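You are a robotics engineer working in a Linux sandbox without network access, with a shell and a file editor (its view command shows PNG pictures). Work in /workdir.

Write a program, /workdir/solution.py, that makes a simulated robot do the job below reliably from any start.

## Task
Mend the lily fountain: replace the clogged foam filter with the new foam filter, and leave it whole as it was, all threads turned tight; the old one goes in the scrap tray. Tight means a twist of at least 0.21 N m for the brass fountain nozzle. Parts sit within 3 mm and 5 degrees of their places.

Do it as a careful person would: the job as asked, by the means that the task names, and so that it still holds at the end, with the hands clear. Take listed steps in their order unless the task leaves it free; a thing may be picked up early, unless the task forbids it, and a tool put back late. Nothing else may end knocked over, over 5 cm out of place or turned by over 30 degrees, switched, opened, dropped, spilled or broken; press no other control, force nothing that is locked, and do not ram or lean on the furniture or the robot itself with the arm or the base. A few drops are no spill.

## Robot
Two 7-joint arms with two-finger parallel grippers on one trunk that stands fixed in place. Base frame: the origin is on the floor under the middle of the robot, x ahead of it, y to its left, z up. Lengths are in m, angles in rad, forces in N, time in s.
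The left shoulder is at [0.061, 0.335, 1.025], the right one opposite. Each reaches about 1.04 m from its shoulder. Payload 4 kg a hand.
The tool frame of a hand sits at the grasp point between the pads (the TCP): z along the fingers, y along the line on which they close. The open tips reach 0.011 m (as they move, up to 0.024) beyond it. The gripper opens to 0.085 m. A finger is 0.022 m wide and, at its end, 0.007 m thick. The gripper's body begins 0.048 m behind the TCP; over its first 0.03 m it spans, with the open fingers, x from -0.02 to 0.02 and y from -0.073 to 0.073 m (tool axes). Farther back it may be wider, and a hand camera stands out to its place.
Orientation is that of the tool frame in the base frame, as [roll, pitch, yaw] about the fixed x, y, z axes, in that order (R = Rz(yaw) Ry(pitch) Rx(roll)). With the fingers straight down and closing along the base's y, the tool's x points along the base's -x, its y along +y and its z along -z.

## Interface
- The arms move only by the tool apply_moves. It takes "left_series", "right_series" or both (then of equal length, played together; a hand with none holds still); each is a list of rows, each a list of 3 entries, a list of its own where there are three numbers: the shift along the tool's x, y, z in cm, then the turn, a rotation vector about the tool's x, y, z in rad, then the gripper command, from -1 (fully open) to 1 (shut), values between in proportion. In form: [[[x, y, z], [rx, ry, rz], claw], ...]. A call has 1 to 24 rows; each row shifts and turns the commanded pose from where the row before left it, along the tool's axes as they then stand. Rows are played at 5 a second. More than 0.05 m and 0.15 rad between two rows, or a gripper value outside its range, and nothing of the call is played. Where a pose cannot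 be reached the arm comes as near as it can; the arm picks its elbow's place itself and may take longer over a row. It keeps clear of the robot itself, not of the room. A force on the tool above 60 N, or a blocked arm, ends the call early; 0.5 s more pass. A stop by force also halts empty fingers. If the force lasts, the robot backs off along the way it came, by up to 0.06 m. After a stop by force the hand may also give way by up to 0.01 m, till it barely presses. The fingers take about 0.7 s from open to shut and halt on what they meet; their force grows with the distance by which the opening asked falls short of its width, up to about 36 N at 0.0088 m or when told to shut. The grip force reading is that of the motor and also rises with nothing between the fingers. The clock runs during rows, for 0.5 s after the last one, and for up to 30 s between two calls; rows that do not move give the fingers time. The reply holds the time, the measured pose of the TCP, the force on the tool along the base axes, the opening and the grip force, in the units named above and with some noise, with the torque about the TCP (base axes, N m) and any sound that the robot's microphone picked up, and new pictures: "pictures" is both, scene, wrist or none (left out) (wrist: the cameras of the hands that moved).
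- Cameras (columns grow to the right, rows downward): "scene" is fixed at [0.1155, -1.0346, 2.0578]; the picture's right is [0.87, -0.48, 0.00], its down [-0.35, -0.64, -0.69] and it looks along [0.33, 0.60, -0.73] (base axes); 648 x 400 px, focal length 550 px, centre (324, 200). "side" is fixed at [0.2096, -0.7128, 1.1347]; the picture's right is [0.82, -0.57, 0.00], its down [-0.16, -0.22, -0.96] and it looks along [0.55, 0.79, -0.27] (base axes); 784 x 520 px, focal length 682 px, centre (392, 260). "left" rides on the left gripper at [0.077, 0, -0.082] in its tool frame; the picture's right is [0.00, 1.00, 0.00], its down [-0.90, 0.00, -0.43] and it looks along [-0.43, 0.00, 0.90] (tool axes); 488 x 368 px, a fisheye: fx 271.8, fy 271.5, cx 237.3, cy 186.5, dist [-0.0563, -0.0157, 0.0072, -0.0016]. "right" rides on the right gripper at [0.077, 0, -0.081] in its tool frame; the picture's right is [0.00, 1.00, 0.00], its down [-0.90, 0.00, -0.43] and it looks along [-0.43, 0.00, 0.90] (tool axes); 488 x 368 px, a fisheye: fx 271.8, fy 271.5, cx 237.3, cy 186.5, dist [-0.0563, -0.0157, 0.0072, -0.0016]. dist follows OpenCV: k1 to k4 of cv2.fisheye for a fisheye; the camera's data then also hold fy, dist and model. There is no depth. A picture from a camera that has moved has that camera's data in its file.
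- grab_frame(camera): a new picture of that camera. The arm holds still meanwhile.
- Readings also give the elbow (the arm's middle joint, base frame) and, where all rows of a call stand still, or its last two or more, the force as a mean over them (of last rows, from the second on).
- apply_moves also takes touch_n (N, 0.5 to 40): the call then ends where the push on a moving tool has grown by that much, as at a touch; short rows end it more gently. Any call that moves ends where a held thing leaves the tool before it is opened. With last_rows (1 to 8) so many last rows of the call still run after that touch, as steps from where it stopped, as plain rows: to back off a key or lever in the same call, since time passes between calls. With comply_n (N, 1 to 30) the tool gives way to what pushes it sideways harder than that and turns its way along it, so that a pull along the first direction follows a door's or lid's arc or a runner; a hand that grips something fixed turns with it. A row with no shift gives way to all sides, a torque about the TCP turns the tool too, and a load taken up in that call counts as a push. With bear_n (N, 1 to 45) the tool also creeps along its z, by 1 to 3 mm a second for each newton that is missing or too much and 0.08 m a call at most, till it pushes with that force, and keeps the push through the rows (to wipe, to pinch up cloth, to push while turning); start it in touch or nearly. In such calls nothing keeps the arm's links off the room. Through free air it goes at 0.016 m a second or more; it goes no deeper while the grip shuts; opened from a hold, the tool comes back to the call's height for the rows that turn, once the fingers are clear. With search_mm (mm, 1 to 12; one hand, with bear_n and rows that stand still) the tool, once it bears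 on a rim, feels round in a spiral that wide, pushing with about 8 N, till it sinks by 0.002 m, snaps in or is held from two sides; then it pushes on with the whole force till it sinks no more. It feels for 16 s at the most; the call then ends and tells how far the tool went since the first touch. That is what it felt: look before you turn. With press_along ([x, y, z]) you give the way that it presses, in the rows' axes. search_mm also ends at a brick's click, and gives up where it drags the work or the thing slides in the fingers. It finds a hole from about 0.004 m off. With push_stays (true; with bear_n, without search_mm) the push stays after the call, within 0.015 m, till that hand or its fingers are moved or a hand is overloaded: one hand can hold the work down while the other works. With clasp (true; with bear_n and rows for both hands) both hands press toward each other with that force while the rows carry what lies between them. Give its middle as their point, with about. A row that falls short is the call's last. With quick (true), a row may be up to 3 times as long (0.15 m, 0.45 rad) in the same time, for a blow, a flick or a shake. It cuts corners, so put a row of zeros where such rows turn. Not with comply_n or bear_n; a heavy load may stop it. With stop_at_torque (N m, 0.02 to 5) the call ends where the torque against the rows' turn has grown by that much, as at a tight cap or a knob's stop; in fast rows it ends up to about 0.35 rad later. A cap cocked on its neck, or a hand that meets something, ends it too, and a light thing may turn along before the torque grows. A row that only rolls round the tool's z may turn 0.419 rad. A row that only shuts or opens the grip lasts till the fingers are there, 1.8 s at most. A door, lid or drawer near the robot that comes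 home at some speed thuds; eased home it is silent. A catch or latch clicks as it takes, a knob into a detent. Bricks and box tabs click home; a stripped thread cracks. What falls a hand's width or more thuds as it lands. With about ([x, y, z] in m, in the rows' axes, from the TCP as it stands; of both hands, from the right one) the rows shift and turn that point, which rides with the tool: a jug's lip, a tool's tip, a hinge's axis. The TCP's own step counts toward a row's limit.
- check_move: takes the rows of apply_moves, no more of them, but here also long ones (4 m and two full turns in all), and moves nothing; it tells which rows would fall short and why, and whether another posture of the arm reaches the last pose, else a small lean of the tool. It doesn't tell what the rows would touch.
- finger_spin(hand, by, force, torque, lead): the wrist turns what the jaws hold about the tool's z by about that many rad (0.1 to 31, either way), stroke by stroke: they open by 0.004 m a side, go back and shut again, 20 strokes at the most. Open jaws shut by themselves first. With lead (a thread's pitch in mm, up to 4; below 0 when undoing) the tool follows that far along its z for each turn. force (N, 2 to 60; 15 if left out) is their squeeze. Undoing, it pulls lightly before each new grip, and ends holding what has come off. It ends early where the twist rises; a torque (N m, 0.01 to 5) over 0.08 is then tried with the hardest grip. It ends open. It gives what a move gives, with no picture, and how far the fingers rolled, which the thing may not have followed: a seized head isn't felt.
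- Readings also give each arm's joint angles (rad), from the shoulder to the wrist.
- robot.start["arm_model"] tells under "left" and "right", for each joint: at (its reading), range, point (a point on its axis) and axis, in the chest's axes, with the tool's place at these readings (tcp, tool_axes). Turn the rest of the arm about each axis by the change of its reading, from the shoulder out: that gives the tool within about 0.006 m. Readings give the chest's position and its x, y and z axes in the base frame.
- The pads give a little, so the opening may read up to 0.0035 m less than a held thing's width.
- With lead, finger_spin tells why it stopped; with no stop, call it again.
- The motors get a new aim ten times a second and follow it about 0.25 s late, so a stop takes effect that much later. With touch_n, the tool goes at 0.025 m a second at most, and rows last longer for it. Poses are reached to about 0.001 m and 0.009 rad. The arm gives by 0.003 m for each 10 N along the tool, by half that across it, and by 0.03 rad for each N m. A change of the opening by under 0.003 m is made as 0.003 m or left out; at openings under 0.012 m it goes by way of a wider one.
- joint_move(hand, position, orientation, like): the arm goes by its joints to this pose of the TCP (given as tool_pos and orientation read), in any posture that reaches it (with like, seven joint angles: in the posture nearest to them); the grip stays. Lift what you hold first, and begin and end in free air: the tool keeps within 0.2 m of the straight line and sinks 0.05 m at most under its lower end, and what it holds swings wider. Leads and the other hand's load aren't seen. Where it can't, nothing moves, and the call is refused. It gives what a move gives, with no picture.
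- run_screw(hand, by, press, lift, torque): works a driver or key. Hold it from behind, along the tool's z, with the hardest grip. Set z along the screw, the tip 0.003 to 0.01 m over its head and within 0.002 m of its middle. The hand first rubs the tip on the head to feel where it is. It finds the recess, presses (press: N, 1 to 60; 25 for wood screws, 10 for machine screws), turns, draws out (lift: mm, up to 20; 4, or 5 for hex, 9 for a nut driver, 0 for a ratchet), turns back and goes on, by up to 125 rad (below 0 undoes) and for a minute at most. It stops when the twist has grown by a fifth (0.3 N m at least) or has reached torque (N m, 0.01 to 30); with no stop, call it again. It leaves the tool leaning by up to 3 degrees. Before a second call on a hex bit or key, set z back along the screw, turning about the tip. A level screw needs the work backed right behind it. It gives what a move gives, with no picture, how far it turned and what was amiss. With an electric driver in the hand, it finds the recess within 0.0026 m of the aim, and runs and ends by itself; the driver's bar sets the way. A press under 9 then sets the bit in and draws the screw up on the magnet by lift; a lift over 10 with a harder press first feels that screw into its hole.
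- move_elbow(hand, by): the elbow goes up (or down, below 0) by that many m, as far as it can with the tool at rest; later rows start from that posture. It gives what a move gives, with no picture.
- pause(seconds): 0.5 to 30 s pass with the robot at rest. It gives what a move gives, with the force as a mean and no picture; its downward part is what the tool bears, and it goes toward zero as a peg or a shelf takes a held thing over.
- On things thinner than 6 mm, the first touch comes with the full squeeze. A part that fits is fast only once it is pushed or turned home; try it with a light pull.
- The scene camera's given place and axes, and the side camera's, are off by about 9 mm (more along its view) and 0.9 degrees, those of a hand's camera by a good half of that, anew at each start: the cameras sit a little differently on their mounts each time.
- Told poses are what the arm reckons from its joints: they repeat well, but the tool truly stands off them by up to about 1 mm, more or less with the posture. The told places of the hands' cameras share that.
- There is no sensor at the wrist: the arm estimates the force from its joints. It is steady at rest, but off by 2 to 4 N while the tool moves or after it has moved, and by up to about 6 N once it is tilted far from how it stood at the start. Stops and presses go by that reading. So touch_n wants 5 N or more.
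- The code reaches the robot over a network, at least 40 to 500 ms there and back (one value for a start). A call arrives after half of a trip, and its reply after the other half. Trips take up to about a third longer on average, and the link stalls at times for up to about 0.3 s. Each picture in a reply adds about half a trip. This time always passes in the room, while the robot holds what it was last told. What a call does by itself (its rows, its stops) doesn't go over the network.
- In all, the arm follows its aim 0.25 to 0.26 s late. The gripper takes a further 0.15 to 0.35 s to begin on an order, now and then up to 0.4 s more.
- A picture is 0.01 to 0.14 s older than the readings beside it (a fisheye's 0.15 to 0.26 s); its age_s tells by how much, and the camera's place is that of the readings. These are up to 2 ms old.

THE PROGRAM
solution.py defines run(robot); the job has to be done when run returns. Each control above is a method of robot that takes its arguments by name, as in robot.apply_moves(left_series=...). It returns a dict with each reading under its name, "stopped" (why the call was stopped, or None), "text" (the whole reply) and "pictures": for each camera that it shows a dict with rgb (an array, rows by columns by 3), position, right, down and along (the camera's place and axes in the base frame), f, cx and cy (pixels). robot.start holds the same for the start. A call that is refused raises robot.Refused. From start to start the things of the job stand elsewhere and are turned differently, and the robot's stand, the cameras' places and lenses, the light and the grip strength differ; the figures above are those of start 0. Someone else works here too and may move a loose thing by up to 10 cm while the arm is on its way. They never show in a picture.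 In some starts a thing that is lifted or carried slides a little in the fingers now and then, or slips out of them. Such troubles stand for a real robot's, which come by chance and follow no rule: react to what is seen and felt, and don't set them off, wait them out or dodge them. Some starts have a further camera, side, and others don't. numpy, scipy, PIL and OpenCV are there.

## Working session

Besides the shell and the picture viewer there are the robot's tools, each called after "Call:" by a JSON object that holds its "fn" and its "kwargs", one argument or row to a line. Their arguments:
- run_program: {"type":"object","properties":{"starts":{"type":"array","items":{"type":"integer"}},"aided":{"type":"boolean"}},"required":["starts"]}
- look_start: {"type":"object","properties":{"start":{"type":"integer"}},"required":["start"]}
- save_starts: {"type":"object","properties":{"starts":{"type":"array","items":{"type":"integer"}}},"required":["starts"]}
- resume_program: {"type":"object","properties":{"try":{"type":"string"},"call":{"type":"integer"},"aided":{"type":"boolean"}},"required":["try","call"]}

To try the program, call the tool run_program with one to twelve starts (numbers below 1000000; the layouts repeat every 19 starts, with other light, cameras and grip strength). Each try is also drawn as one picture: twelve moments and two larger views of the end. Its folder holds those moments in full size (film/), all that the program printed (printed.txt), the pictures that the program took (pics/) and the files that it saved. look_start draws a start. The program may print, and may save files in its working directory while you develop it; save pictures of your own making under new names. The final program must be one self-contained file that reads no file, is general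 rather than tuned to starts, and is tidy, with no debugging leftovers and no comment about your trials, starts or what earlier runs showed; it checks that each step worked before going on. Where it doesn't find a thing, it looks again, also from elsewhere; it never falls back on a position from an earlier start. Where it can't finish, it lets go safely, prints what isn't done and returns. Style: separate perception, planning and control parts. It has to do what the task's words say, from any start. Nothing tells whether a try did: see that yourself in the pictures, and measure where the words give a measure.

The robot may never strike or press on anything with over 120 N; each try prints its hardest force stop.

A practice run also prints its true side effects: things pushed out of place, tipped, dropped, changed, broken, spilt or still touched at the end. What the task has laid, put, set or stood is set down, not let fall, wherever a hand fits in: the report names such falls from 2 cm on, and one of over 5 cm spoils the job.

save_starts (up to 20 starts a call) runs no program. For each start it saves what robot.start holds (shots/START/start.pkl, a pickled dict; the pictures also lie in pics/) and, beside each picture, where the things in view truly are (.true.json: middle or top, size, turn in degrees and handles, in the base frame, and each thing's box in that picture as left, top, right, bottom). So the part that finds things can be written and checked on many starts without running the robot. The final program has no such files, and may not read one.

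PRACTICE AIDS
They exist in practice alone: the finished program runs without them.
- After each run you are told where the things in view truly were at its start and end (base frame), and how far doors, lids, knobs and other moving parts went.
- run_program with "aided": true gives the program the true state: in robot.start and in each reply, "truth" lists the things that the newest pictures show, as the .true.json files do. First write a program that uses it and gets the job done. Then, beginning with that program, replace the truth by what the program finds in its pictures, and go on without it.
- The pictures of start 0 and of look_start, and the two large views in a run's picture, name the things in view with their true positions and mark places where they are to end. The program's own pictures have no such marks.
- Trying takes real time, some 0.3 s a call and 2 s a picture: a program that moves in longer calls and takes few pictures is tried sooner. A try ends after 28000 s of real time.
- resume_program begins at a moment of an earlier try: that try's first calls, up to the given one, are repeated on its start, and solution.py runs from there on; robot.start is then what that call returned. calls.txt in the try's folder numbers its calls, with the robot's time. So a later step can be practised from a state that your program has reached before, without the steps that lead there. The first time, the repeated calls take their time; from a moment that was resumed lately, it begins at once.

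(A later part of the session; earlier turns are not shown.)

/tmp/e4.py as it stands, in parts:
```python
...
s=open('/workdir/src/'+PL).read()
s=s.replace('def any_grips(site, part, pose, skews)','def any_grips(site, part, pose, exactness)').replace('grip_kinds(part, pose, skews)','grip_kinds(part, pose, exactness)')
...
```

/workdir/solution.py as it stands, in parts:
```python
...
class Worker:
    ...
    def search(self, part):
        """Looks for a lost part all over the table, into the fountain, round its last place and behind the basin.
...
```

Call:
{"fn": "run_program", "kwargs": {
  "starts": [417,418,419,420,421,422,423,424,425,426,427,428]
}}

```text
start 417: the program ran to its end; ended at 622 s after 410 calls; force stops 0; side effects: none; picture: runs/045_start417/film.png
truly, at the start (base frame, m): fountain basin middle [0.56, 0.198, 0.826], turned -52.0 degrees; new foam filter middle [0.608, 0.439, 0.752], turned -14.0 degrees; pump cover middle [0.56, 0.198, 0.785], turned -52.0 degrees; large lily dish middle [0.56, 0.198, 0.836], turned -52.0 degrees; small lily dish middle [0.56, 0.198, 0.879], turned -52.0 degrees; brass fountain nozzle middle [0.56, 0.198, 0.916], turned -52.0 degrees; scrap top [0.455, -0.061, 0.744], turned -63.0 degrees; scrap tray middle [0.455, -0.061, 0.751], turned -63.0 degrees
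truly, at the end (base frame, m): fountain basin middle [0.559, 0.198, 0.826], turned -52.0 degrees; new foam filter middle [0.559, 0.198, 0.768], turned -39.0 degrees; pump cover middle [0.559, 0.198, 0.785], turned -51.0 degrees; large lily dish middle [0.559, 0.198, 0.836], turned -52.0 degrees; small lily dish middle [0.559, 0.197, 0.879], turned -52.0 degrees; brass fountain nozzle middle [0.559, 0.198, 0.916], turned -96.0 degrees; clogged foam filter middle [0.461, -0.065, 0.756], turned -81.0 degrees; scrap top [0.455, -0.061, 0.744], turned -63.0 degrees; scrap tray middle [0.455, -0.061, 0.751], turned -63.0 degrees
The fountain is mended and the clogged filter is in the scrap tray.

start 418: the program ran to its end; ended at 652 s after 354 calls; force stops 0; side effects: none; picture: runs/045_start418/film.png
truly, at the start (base frame, m): fountain basin middle [0.623, -0.029, 0.826], turned -83.0 degrees; new foam filter middle [0.694, 0.31, 0.752], turned -90.0 degrees; pump cover middle [0.623, -0.029, 0.785], turned -83.0 degrees; large lily dish middle [0.623, -0.029, 0.836], turned -83.0 degrees; small lily dish middle [0.623, -0.029, 0.879], turned -83.0 degrees; brass fountain nozzle middle [0.623, -0.029, 0.916], turned -83.0 degrees; scrap top [0.722, -0.259, 0.744], turned -58.0 degrees; scrap tray middle [0.722, -0.259, 0.751], turned -58.0 degrees
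truly, at the end (base frame, m): fountain basin middle [0.623, -0.029, 0.826], turned -83.0 degrees; new foam filter middle [0.623, -0.028, 0.768], turned -117.0 degrees; pump cover middle [0.623, -0.028, 0.785], turned -82.0 degrees; large lily dish middle [0.624, -0.028, 0.836], turned -82.0 degrees; small lily dish middle [0.623, -0.029, 0.879], turned -83.0 degrees; brass fountain nozzle middle [0.623, -0.029, 0.916], turned -61.0 degrees; clogged foam filter middle [0.718, -0.26, 0.756], turned -92.0 degrees; scrap top [0.722, -0.259, 0.744], turned -58.0 degrees
The fountain is mended and the clogged filter is in the scrap tray.

start 419: the program ran to its end; ended at 703 s after 439 calls; force stops 0; side effects: none; picture: runs/045_start419/film.png
truly, at the start (base frame, m): fountain basin middle [0.634, 0.16, 0.826], turned -126.0 degrees; new foam filter middle [0.676, 0.371, 0.752], turned 122.0 degrees; pump cover middle [0.634, 0.16, 0.785], turned -126.0 degrees; large lily dish middle [0.634, 0.16, 0.836], turned -126.0 degrees; small lily dish middle [0.634, 0.16, 0.879], turned -126.0 degrees; brass fountain nozzle middle [0.634, 0.16, 0.916], turned -126.0 degrees; scrap top [0.611, -0.083, 0.744], turned -106.0 degrees; scrap tray middle [0.611, -0.083, 0.751], turned -106.0 degrees
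truly, at the end (base frame, m): fountain basin middle [0.634, 0.16, 0.826], turned -126.0 degrees; new foam filter middle [0.633, 0.16, 0.768], turned 113.0 degrees; pump cover middle [0.633, 0.161, 0.785], turned -127.0 degrees; large lily dish middle [0.634, 0.16, 0.836], turned -126.0 degrees; small lily dish middle [0.634, 0.16, 0.879], turned -126.0 degrees; brass fountain nozzle middle [0.634, 0.16, 0.916], turned 56.0 degrees; clogged foam filter middle [0.61, -0.086, 0.756], turned -146.0 degrees; scrap top [0.611, -0.083, 0.744], turned -106.0 degrees; scrap tray middle [0.611, -0.083, 0.751], turned -106.0 degrees
The new filter has slipped out of the fingers.
The fountain is mended and the clogged filter is in the scrap tray.

start 420: the program ran to its end; ended at 635 s after 379 calls; force stops 0; side effects: none; picture: runs/045_start420/film.png
truly, at the start (base frame, m): fountain basin middle [0.732, 0.145, 0.826], turned -88.0 degrees; new foam filter middle [0.564, 0.367, 0.752], turned 5.0 degrees; pump cover middle [0.732, 0.145, 0.785], turned -88.0 degrees; large lily dish middle [0.732, 0.145, 0.836], turned -88.0 degrees; small lily dish middle [0.732, 0.145, 0.879], turned -88.0 degrees; brass fountain nozzle middle [0.732, 0.145, 0.916], turned -88.0 degrees; scrap top [0.738, -0.08, 0.744], turned -92.0 degrees
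truly, at the end (base frame, m): fountain basin middle [0.732, 0.145, 0.826], turned -88.0 degrees; new foam filter middle [0.731, 0.145, 0.768], turned -14.0 degrees; pump cover middle [0.732, 0.145, 0.785], turned -88.0 degrees; large lily dish middle [0.732, 0.145, 0.836], turned -88.0 degrees; small lily dish middle [0.733, 0.145, 0.879], turned -88.0 degrees; brass fountain nozzle middle [0.732, 0.145, 0.916], turned 26.0 degrees; clogged foam filter middle [0.737, -0.08, 0.756], turned -103.0 degrees; scrap top [0.738, -0.08, 0.744], turned -92.0 degrees
The fountain is mended and the clogged filter is in the scrap tray.

start 421: the program ran to its end; ended at 689 s after 427 calls; force stops 0; side effects: none; picture: runs/045_start421/film.png
truly, at the start (base frame, m): fountain basin middle [0.712, 0.136, 0.826], turned -60.0 degrees; new foam filter middle [0.707, 0.409, 0.752], turned -63.0 degrees; pump cover middle [0.712, 0.136, 0.785], turned -60.0 degrees; large lily dish middle [0.712, 0.136, 0.836], turned -60.0 degrees; small lily dish middle [0.712, 0.136, 0.879], turned -60.0 degrees; brass fountain nozzle middle [0.712, 0.136, 0.916], turned -60.0 degrees; scrap top [0.794, -0.12, 0.744], turned -127.0 degrees
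truly, at the end (base frame, m): fountain basin middle [0.712, 0.136, 0.826], turned -60.0 degrees; new foam filter middle [0.711, 0.136, 0.768], turned -93.0 degrees; pump cover middle [0.711, 0.136, 0.785], turned -102.0 degrees; large lily dish middle [0.712, 0.136, 0.836], turned -60.0 degrees; small lily dish middle [0.712, 0.136, 0.879], turned -58.0 degrees; brass fountain nozzle middle [0.712, 0.136, 0.916], turned -34.0 degrees; clogged foam filter middle [0.793, -0.119, 0.756], turned -75.0 degrees; scrap top [0.794, -0.12, 0.744], turned -127.0 degrees
The small dish has slipped out of the fingers.
The pump cover has slipped out of the fingers.
The fountain is mended and the clogged filter is in the scrap tray.

start 422: the program ran to its end; ended at 661 s after 396 calls; force stops 0; side effects: none; picture: runs/045_start422/film.png
truly, at the start (base frame, m): fountain basin middle [0.579, 0.007, 0.826], turned -86.0 degrees; new foam filter middle [0.464, 0.182, 0.752], turned -88.0 degrees; pump cover middle [0.579, 0.007, 0.785], turned -86.0 degrees; large lily dish middle [0.579, 0.007, 0.836], turned -86.0 degrees; small lily dish middle [0.579, 0.007, 0.879], turned -86.0 degrees; brass fountain nozzle middle [0.579, 0.007, 0.916], turned -86.0 degrees; scrap top [0.576, -0.212, 0.744], turned -92.0 degrees; scrap tray middle [0.576, -0.212, 0.751], turned -92.0 degrees
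truly, at the end (base frame, m): fountain basin middle [0.579, 0.007, 0.826], turned -86.0 degrees; new foam filter middle [0.578, 0.007, 0.768], turned -112.0 degrees; pump cover middle [0.578, 0.007, 0.785], turned -85.0 degrees; large lily dish middle [0.579, 0.006, 0.836], turned -85.0 degrees; small lily dish middle [0.579, 0.006, 0.879], turned -85.0 degrees; brass fountain nozzle middle [0.579, 0.007, 0.916], turned -10.0 degrees; clogged foam filter middle [0.574, -0.213, 0.756], turned -100.0 degrees; scrap top [0.576, -0.212, 0.744], turned -92.0 degrees
The fountain is mended and the clogged filter is in the scrap tray.

start 423: the program ran to its end; ended at 708 s after 357 calls; force stops 0; side effects: none; picture: runs/045_start423/film.png
truly, at the start (base frame, m): fountain basin middle [0.562, 0.024, 0.826], turned -127.0 degrees; new foam filter middle [0.563, 0.263, 0.752], turned -62.0 degrees; pump cover middle [0.562, 0.024, 0.785], turned -127.0 degrees; large lily dish middle [0.562, 0.024, 0.836], turned -127.0 degrees; small lily dish middle [0.562, 0.024, 0.879], turned -127.0 degrees; brass fountain nozzle middle [0.562, 0.024, 0.916], turned -127.0 degrees; scrap top [0.661, -0.262, 0.744], turned -81.0 degrees; scrap tray middle [0.661, -0.262, 0.751], turned -81.0 degrees; lily fountain leaflet middle [0.878, 0.058, 0.873], turned -85.0 degrees
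truly, at the end (base frame, m): fountain basin middle [0.562, 0.025, 0.826], turned -127.0 degrees; new foam filter middle [0.561, 0.025, 0.768], turned -83.0 degrees; pump cover middle [0.561, 0.025, 0.785], turned -127.0 degrees; large lily dish middle [0.562, 0.024, 0.836], turned -127.0 degrees; small lily dish middle [0.562, 0.025, 0.879], turned -127.0 degrees; brass fountain nozzle middle [0.562, 0.025, 0.916], turned 35.0 degrees; clogged foam filter middle [0.657, -0.26, 0.756], turned -140.0 degrees; scrap top [0.661, -0.262, 0.744], turned -81.0 degrees
The fountain is mended and the clogged filter is in the scrap tray.

start 424: the program ran to its end; ended at 567 s after 347 calls; force stops 0; side effects: none; picture: runs/045_start424/film.png
truly, at the start (base frame, m): fountain basin middle [0.719, 0.105, 0.826], turned -90.0 degrees; new foam filter middle [0.691, 0.277, 0.752], turned -129.0 degrees; pump cover middle [0.719, 0.105, 0.785], turned -90.0 degrees; large lily dish middle [0.719, 0.105, 0.836], turned -90.0 degrees; small lily dish middle [0.719, 0.105, 0.879], turned -90.0 degrees; brass fountain nozzle middle [0.719, 0.105, 0.916], turned -90.0 degrees; scrap top [0.611, -0.104, 0.744], turned -74.0 degrees; scrap tray middle [0.611, -0.104, 0.751], turned -74.0 degrees
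truly, at the end (base frame, m): fountain basin middle [0.719, 0.105, 0.826], turned -90.0 degrees; new foam filter middle [0.718, 0.104, 0.768], turned -128.0 degrees; pump cover middle [0.719, 0.104, 0.785], turned -90.0 degrees; large lily dish middle [0.72, 0.105, 0.836], turned -90.0 degrees; small lily dish middle [0.719, 0.104, 0.879], turned -90.0 degrees; brass fountain nozzle middle [0.719, 0.105, 0.916], turned 22.0 degrees; clogged foam filter middle [0.613, -0.106, 0.756], turned -109.0 degrees; scrap top [0.611, -0.104, 0.744], turned -74.0 degrees; scrap tray middle [0.611, -0.104, 0.751], turned -74.0 degrees
The fountain is mended and the clogged filter is in the scrap tray.

start 425: the program ran to its end; ended at 658 s after 392 calls; force stops 0; side effects: none; picture: runs/045_start425/film.png
truly, at the start (base frame, m): fountain basin middle [0.581, 0.164, 0.826], turned -98.0 degrees; new foam filter middle [0.631, 0.357, 0.752], turned -43.0 degrees; pump cover middle [0.581, 0.164, 0.785], turned -98.0 degrees; large lily dish middle [0.581, 0.164, 0.836], turned -98.0 degrees; small lily dish middle [0.581, 0.164, 0.879], turned -98.0 degrees; brass fountain nozzle middle [0.581, 0.164, 0.916], turned -98.0 degrees; scrap top [0.562, -0.159, 0.744], turned -88.0 degrees; scrap tray middle [0.562, -0.159, 0.751], turned -88.0 degrees
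truly, at the end (base frame, m): fountain basin middle [0.581, 0.164, 0.826], turned -98.0 degrees; pump cover middle [0.58, 0.164, 0.785], turned -98.0 degrees; large lily dish middle [0.581, 0.164, 0.836], turned -98.0 degrees; small lily dish middle [0.581, 0.163, 0.879], turned -99.0 degrees; brass fountain nozzle middle [0.581, 0.164, 0.916], turned 59.0 degrees; clogged foam filter middle [0.564, -0.161, 0.756], turned -124.0 degrees; scrap top [0.562, -0.159, 0.744], turned -88.0 degrees
The fountain is mended and the clogged filter is in the scrap tray.

start 426: the program ran to its end; ended at 862 s after 490 calls; force stops 0; side effects: none; picture: runs/045_start426/film.png
truly, at the start (base frame, m): fountain basin middle [0.535, 0.114, 0.826], turned -80.0 degrees; new foam filter middle [0.592, 0.412, 0.752], turned -14.0 degrees; pump cover middle [0.535, 0.114, 0.785], turned -80.0 degrees; large lily dish middle [0.535, 0.114, 0.836], turned -80.0 degrees; small lily dish middle [0.535, 0.114, 0.879], turned -80.0 degrees; brass fountain nozzle middle [0.535, 0.114, 0.916], turned -80.0 degrees; scrap top [0.502, -0.114, 0.744], turned -80.0 degrees; scrap tray middle [0.502, -0.114, 0.751], turned -80.0 degrees
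truly, at the end (base frame, m): fountain basin middle [0.535, 0.114, 0.826], turned -80.0 degrees; new foam filter middle [0.534, 0.114, 0.768], turned -44.0 degrees; pump cover middle [0.534, 0.114, 0.785], turned -80.0 degrees; large lily dish middle [0.535, 0.113, 0.836], turned -80.0 degrees; small lily dish middle [0.535, 0.114, 0.879], turned -79.0 degrees; brass fountain nozzle middle [0.535, 0.114, 0.916], turned -18.0 degrees; clogged foam filter middle [0.503, -0.11, 0.756], turned -100.0 degrees; scrap top [0.502, -0.114, 0.744], turned -80.0 degrees; scrap tray middle [0.502, -0.114, 0.751], turned -80.0 degrees
The large dish has slipped out of the fingers.
The large dish has slipped out of the fingers.
The fountain is mended and the clogged filter is in the scrap tray.

start 427: the program ran to its end; ended at 677 s after 389 calls; force stops 0; side effects: none; picture: runs/045_start427/film.png
truly, at the start (base frame, m): fountain basin middle [0.692, 0.1, 0.826], turned -71.0 degrees; new foam filter middle [0.583, 0.311, 0.752], turned 49.0 degrees; pump cover middle [0.692, 0.1, 0.785], turned -71.0 degrees; large lily dish middle [0.692, 0.1, 0.836], turned -71.0 degrees; small lily dish middle [0.692, 0.1, 0.879], turned -71.0 degrees; brass fountain nozzle middle [0.692, 0.1, 0.916], turned -71.0 degrees; scrap top [0.723, -0.137, 0.744], turned -87.0 degrees
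truly, at the end (base frame, m): fountain basin middle [0.692, 0.1, 0.826], turned -71.0 degrees; new foam filter middle [0.691, 0.1, 0.768], turned 29.0 degrees; pump cover middle [0.693, 0.1, 0.785], turned -70.0 degrees; large lily dish middle [0.693, 0.1, 0.836], turned -71.0 degrees; small lily dish middle [0.692, 0.101, 0.879], turned -71.0 degrees; brass fountain nozzle middle [0.692, 0.1, 0.916], turned -40.0 degrees; clogged foam filter middle [0.72, -0.137, 0.756], turned -86.0 degrees; scrap top [0.723, -0.137, 0.744], turned -87.0 degrees
The fountain is mended and the clogged filter is in the scrap tray.

start 428: the program ran to its end; ended at 698 s after 392 calls; force stops 0; side effects: none; picture: runs/045_start428/film.png
truly, at the start (base frame, m): fountain basin middle [0.655, 0.171, 0.826], turned -102.0 degrees; new foam filter middle [0.664, 0.346, 0.752], turned 112.0 degrees; pump cover middle [0.655, 0.171, 0.785], turned -102.0 degrees; large lily dish middle [0.655, 0.171, 0.836], turned -102.0 degrees; small lily dish middle [0.655, 0.171, 0.879], turned -102.0 degrees; brass fountain nozzle middle [0.655, 0.171, 0.916], turned -102.0 degrees; scrap top [0.545, -0.106, 0.744], turned -103.0 degrees; scrap tray middle [0.545, -0.106, 0.751], turned -103.0 degrees
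truly, at the end (base frame, m): fountain basin middle [0.655, 0.171, 0.826], turned -102.0 degrees; new foam filter middle [0.655, 0.171, 0.768], turned 114.0 degrees; pump cover middle [0.654, 0.171, 0.785], turned -101.0 degrees; large lily dish middle [0.655, 0.17, 0.836], turned -102.0 degrees; small lily dish middle [0.655, 0.17, 0.879], turned -102.0 degrees; brass fountain nozzle middle [0.655, 0.171, 0.916], turned 136.0 degrees; clogged foam filter middle [0.544, -0.105, 0.756], turned -128.0 degrees; scrap top [0.545, -0.106, 0.744], turned -103.0 degrees; scrap tray middle [0.545, -0.106, 0.751], turned -103.0 degrees
The fountain is mended and the clogged filter is in the scrap tray.
```

```bash
cd /workdir && cmp solution.py cand_045.py && echo same && cp solution.py good_045.py && ls runs/045_start425 && for s in 417 418 419 420 421 422 423 424 425 426 427 428; do echo -n "$s: "; grep -c finger_spin runs/045_start$s/calls.txt; done; tail -8 runs/045_start425/calls.txt | cut -c1-220
```

```text
same
calls.txt
film
film.png
pics
printed.txt
solution.py
417: 1
418: 1
419: 4
420: 3
421: 1
422: 2
423: 1
424: 1
425: 2
426: 3
427: 1
428: 2
385 644.0 s pause
386 644.2 s grab_frame
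387 646.9 s apply_moves
388 648.1 s pause
389 648.2 s grab_frame
390 653.0 s apply_moves
391 655.1 s apply_moves
392 657.8 s apply_moves
```

View /workdir/runs/045_start425/film.png

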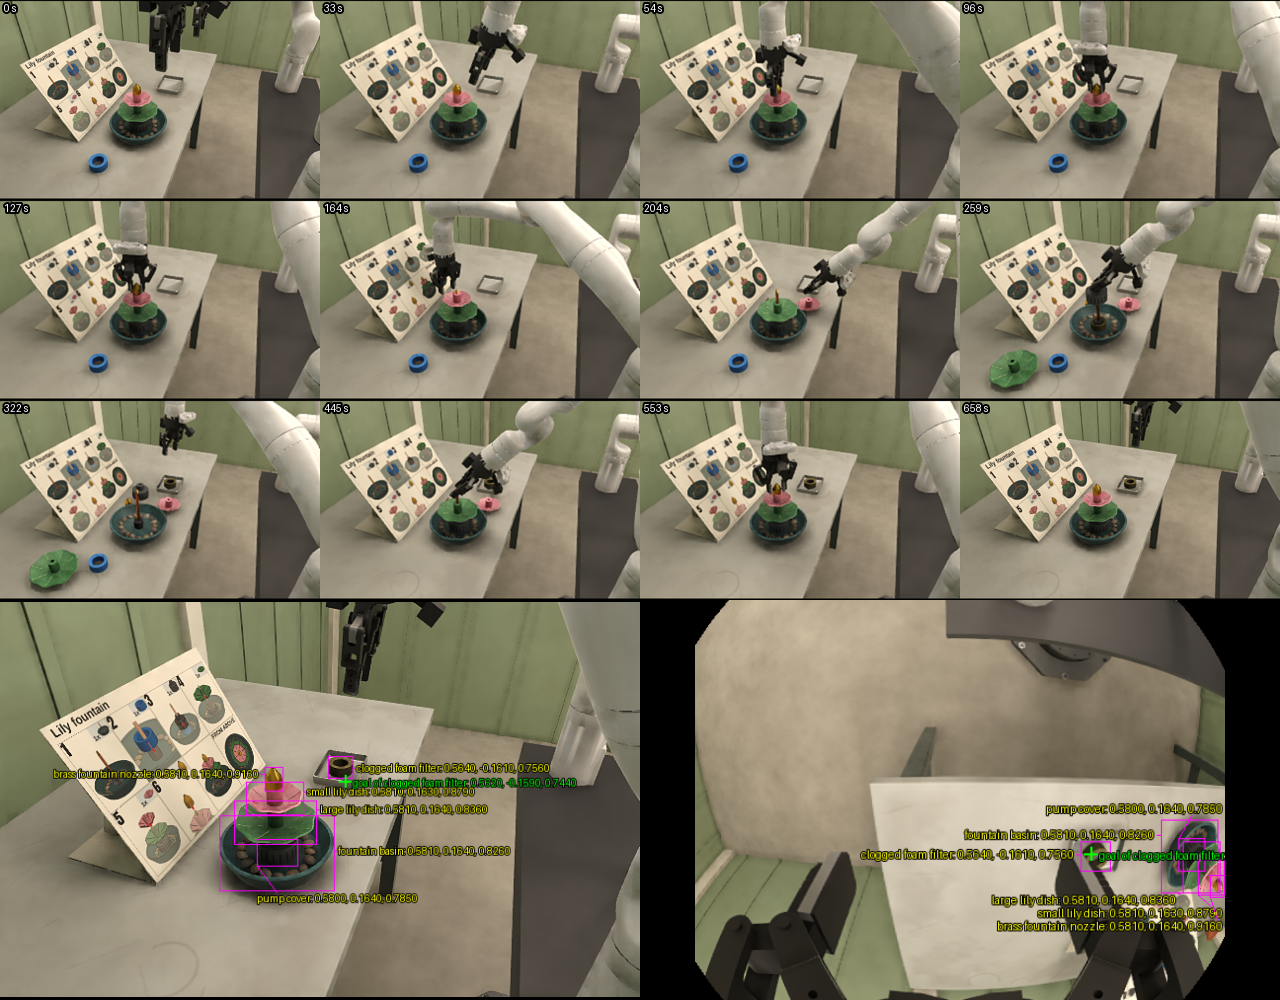

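View /workdir/runs/045_start421/film.png

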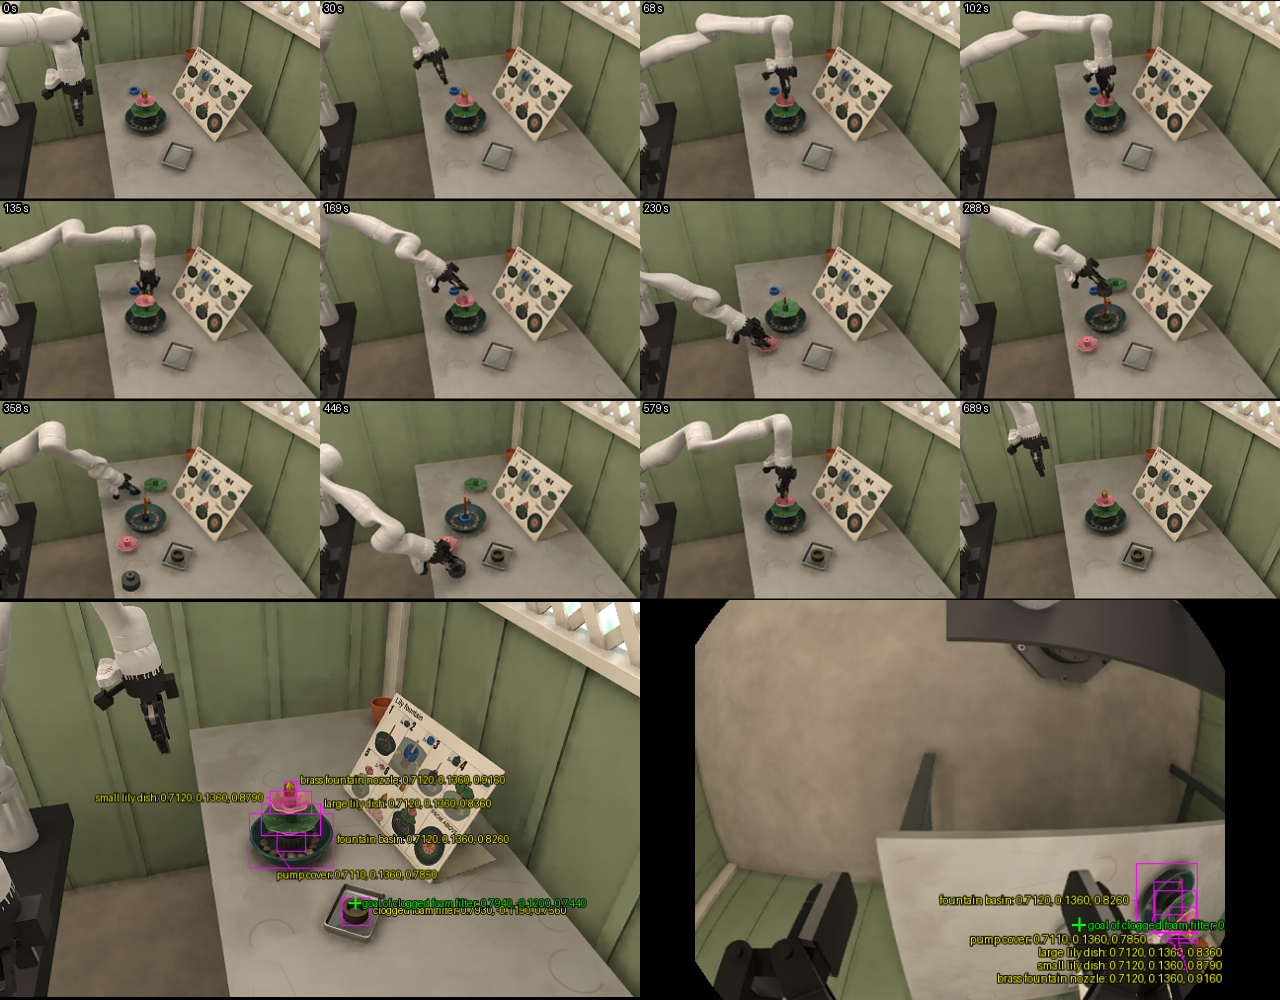

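```bash
cd /workdir && python3 - <<'E'
import ast, re, collections
src=open('solution.py').read(); t=ast.parse(src)
cnt=collections.Counter(re.findall(r'[A-Za-z_]\w*',src))
defs=[n.name for n in ast.walk(t) if isinstance(n,(ast.FunctionDef,ast.ClassDef))]
for n in t.body:
    if isinstance(n,ast.Assign):
        for x in ast.walk(n.targets[0]):
            if isinstance(x,ast.Name): defs.append(x.id)
    if isinstance(n,(ast.Import,ast.ImportFrom)):
        defs+= [a.asname or a.name for a in n.names]
print('unused:',[d for d in defs if cnt[d]<2 and not d.startswith('__')])
import builtins, symtable
def walk(s):
    yield s
    for c in s.get_children(): yield from walk(c)
st=symtable.symtable(src,'s','exec'); top={s.get_name() for s in st.get_symbols() if s.is_assigned() or s.is_imported() or s.is_namespace()}
print('undefined:',{y.get_name() for s in walk(st) for y in s.get_symbols() if y.is_global() and y.is_referenced() and y.get_name() not in top and not hasattr(builtins,y.get_name())})
E
grep -n -i -E "truth|open\(|imwrite|pickle|debug|trial|TODO|start [0-9]|earlier run" solution.py | head; grep -n "print(" solution.py; ls runs/045_start425/pics | wc -l; ls runs/045_start425/pics | grep png | awk 'NR%6==0' | tr '\n' ' '; awk '$2>340 && $2<430 && /grab_frame/' runs/045_start425/calls.txt | tr '\n' ';'
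```

```text
unused: []
undefined: set()
715:def footprint(points):
727:            layers += [cv2.fillConvexPoly(np.zeros(CELLS), footprint(points), points[:, 2].max() - table)
829:            rim = footprint(self.tray.apply(np.array([(x / 2, y / 2, 0) for x in (-1, 1) for y in (-1, 1)]) * TRAY))
1929:            print(f"The {part.name} has slipped out of the fingers.")
1950:                print(f"Trying again: {failure}.")
1976:            print(f"{name} had to stop: {trouble}.")
1978:    print(f"Not done: {'; '.join(left)}." if left else "The fountain is mended and the clogged filter is in the scrap tray.")
154
014_left.png 040_left.png 116_left.png 151_left.png 178_left.png 205_left.png 232_left.png 266_left.png 302_left.png 331_left.png 365_left.png 394_left.png 197 343.3 s grab_frame;200 349.7 s grab_frame;214 370.1 s grab_frame;218 376.9 s grab_frame;222 382.4 s grab_frame;226 386.5 s grab_frame;229 393.6 s grab_frame;239 411.6 s grab_frame;243 418.6 s grab_frame;247 424.2 s grab_frame;251 428.3 s grab_frame;
```

```bash
cd /workdir && python3 - <<'E'
from PIL import Image
import glob,re
fs=sorted(glob.glob('runs/045_start425/pics/*_left.png'))
sel=[f for f in fs if 200<=int(re.search(r'(\d+)_left',f).group(1))<=235][-6:]
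print(sel)
im=Image.new('RGB',(488*3,368*2))
for i,f in enumerate(sel): im.paste(Image.open(f),(488*(i%3),368*(i//3)))
im.save('/tmp/c425.png')
E
sed -n '/def tighten/,/^    def [a-su-z]/p' solution.py | head -70; sed -n 1918,1978p solution.py
```

```text
['runs/045_start425/pics/214_left.png', 'runs/045_start425/pics/218_left.png', 'runs/045_start425/pics/223_left.png', 'runs/045_start425/pics/227_left.png', 'runs/045_start425/pics/232_left.png', 'runs/045_start425/pics/235_left.png']
        elif self.wanted():
            self.fetch(self.wanted())
        elif not self.tight:
            self.screw_tight()
        else:
            return False
        return True

    def book_loss(self):
        part, self.part, self.held = self.part, None, None
        if part:
            print(f"The {part.name} has slipped out of the fingers.")
            self.site.lose(part)
            self.site.last[part] = self.arm.pose.p
        self.arm.grip((part or NOZZLE).opening)

    def mend(self):
        self.arm.move_other_aside()
        if not np.allclose(self.arm.joints, READY_JOINTS, atol=1.5):
            self.arm.unwind()
        self.survey()
        failures = 0
        for _ in range(90):
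            try:
                if not self.step():
                    return
            except Lost:
                self.book_loss()
            except Failure as failure:
                failures += 1
                if failures > 5:
                    raise
                print(f"Trying again: {failure}.")
                self.in_doubt, self.doubts = True, self.doubts + 1
        raise Failure("the job takes too many steps")

    def undone(self):
        """What is left of the job, in words."""
        if not self.site:
            return ["the filter isn't changed"]
        left = [] if self.site.in_tray(OLD) else ["the clogged filter isn't in the scrap tray"]
        left += [f"the {part.name} isn't on the fountain" for part in MENDED if part not in self.site.stack]
        return left if self.tight else [*left, "the nozzle isn't screwed tight"]

    def withdraw(self):
        """Sets down whatever is still held and takes the hand out of the way."""
        if self.part:
            self.park()
        if self.site:
            self.travel(READY)


def run(robot):
    mender = Mender(robot)
    for task, name in ((mender.mend, "The work"), (mender.withdraw, "Withdrawing the hand")):
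        try:
            task()
        except (Failure, Lost, robot.Refused) as trouble:
            print(f"{name} had to stop: {trouble}.")
    left = mender.undone()
    print(f"Not done: {'; '.join(left)}." if left else "The fountain is mended and the clogged filter is in the scrap tray.")
```

View /tmp/c425.png

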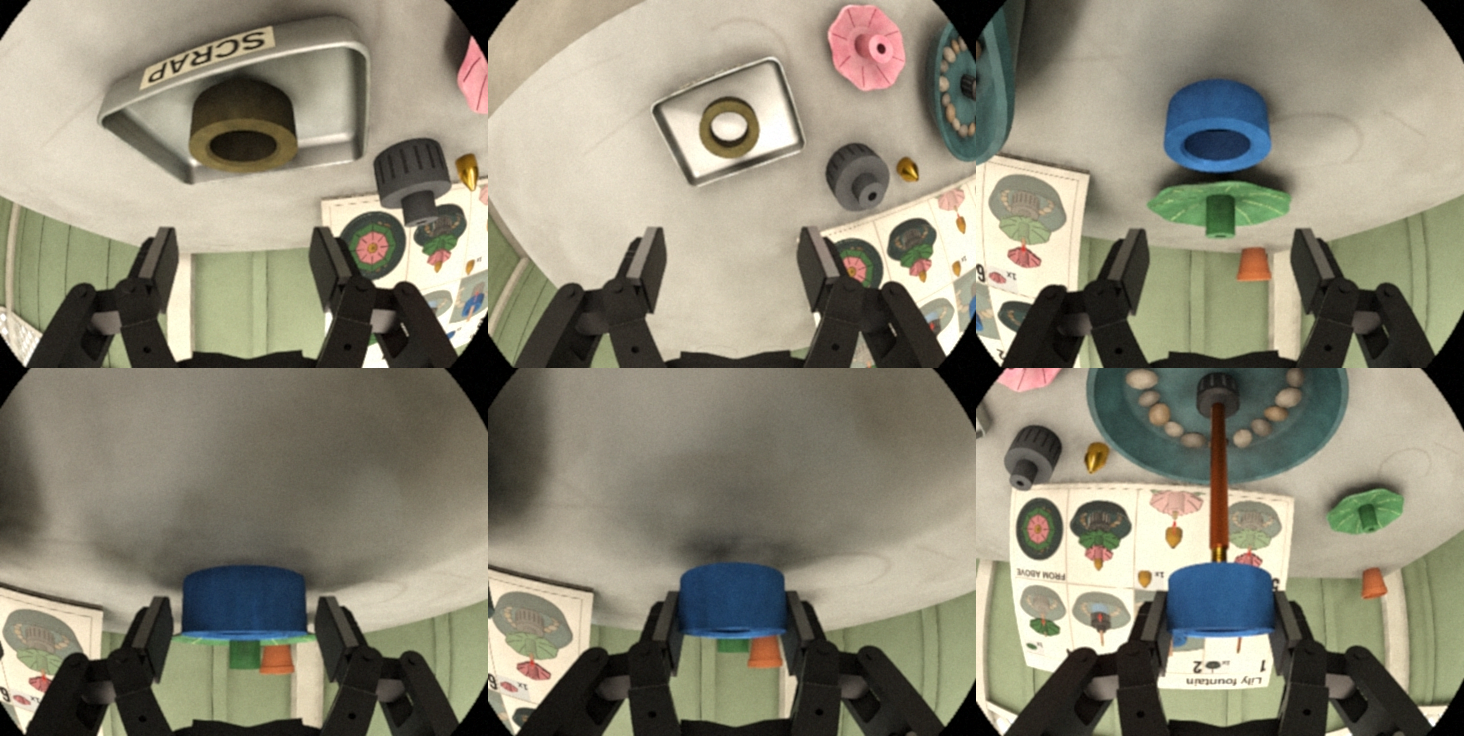

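```bash
cd /workdir && python3 - <<'E'
from PIL import Image
import glob,re
fs=sorted(glob.glob('runs/045_start425/pics/*_left.png'))
sel=[f for f in fs if 235<int(re.search(r'(\d+)_left',f).group(1))<=290][:9]
print(sel)
im=Image.new('RGB',(488*3,368*3))
for i,f in enumerate(sel): im.paste(Image.open(f),(488*(i%3),368*(i//3)))
im.resize((1098,828)).save('/tmp/d425.png')
E
sed -n '/def screw_tight/,/def step/p' solution.py | head -50; grep -n -A14 "def prove_t" solution.py; grep -n "finger_spin" -B8 -A8 solution.py | head -50
```

```text
['runs/045_start425/pics/250_left.png', 'runs/045_start425/pics/254_left.png', 'runs/045_start425/pics/259_left.png', 'runs/045_start425/pics/263_left.png', 'runs/045_start425/pics/266_left.png', 'runs/045_start425/pics/277_left.png', 'runs/045_start425/pics/281_left.png', 'runs/045_start425/pics/286_left.png', 'runs/045_start425/pics/290_left.png']
    def screw_tight(self):
        """Turns the nozzle down its thread till the twist rises, and proves that it is home and tight."""
        arm = self.arm
        if not arm.is_at(self.on_nozzle(), 0.012, 0.2):
            self.surround_nozzle()
        arm.creep(self.on_nozzle(0.004))
        for _ in range(12):
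            arm.grip(NOZZLE.width + 0.01)
            rise = self.nozzle_rise()
            if rise is None:
                break
            arm.settle(self.on_nozzle(np.clip(rise, 0.0, 0.005) + OFF_DISH))
            arm.grip(0.0)
            if arm.wind(WOUND, lead=THREAD_PITCH, stop_at_torque=0.25) and self.holds_twist():
                rise = self.nozzle_rise()
                self.tight = rise is not None and rise < 0.0015
                break
        self.leave_nozzle()
        if rise is None:
            self.site.lose(NOZZLE)
        elif not self.tight:
            self.unscrew()
            raise Failure("the nozzle doesn't screw home")

    def holds_twist(self):
        """Turns on slowly with the hardest grip, and has the wrist try the twist. Ends with open fingers."""
        arm = self.arm
        arm.grip(NOZZLE.width + 0.01)
        arm.wind(0.0)
        arm.settle(self.on_nozzle(OFF_DISH))
        arm.grip(0.0)
        arm.roll(0.4, step=0.05)
        stopped = arm.spin(by=1.5, force=20, torque=0.27, lead=THREAD_PITCH * 1000)
        arm.grip(NOZZLE.opening)
        return TWISTED in stopped

    def leave_nozzle(self):
        arm = self.arm
        arm.grip(NOZZLE.opening)
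        arm.roll(arm.hand.azimuth - self.azimuth)
        arm.follow([gripping(SMALL, self.site.seat(SMALL), self.azimuth).moved(HOVER)], step=0.012)

    # The parts that slide on the pipe

    def note_home(self, part):
        """Remembers where a part just gripped is seen to sit, as the aim for putting it back."""
        site = self.site
        pose = self.check_load().tool @ self.held
        if norm(pose.p - site.seat(part).p) < 0.003 and pose.lean < 0.06:
            site.homes[part] = Pose(pose.p - site.foot, site.homes[part].R)
1239-        """Turns about the tool's z and follows a thread of this lead."""
1240-        count = max(1, math.ceil(abs(angle) / step))
1241-        return self.play([[[0, 0, 100 * lead * angle / count / (2 * math.pi)], [0, 0, angle / count], self.claw]] * count, **options)
1242-
1243-    def wind(self, reading, **options):
1244-        return self.roll(reading - self.joints[6], **options)
1245-
1246-    def spin(self, **options):
1247:        self.claw = None    # finger_spin works the fingers by itself
1248:        return self.note(self.robot.finger_spin(hand="left", **options))
1249-
1250-    def unwind(self):
1251-        """Draws the hand up and back, and brings the arm into its usual posture from there.
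1252-
1253-        The higher the elbow and the nearer the hand, the less the hand swings out on that way.
1254-        """
1255-        hand = self.hand
1256-        self.follow([hand.moved(max(min(READY.p[2], ceiling(hand)) - hand.p[2], 0.0) * UP)])
```

View /tmp/d425.png

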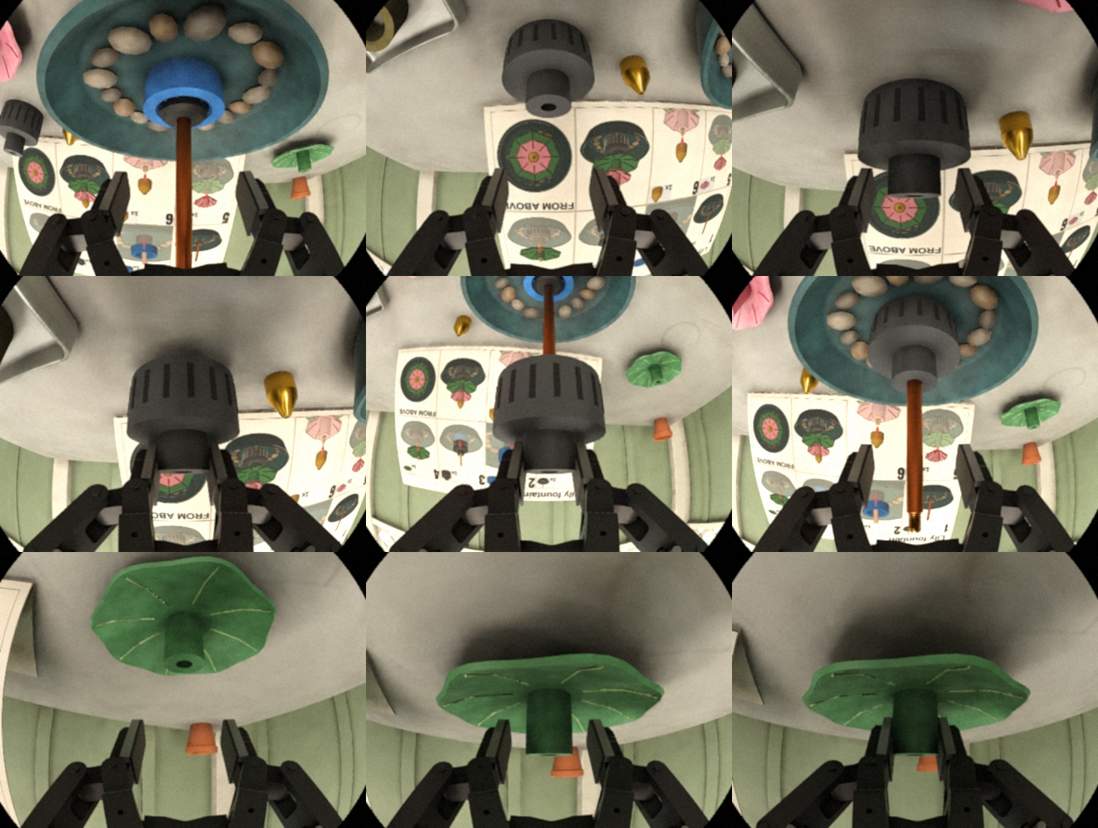

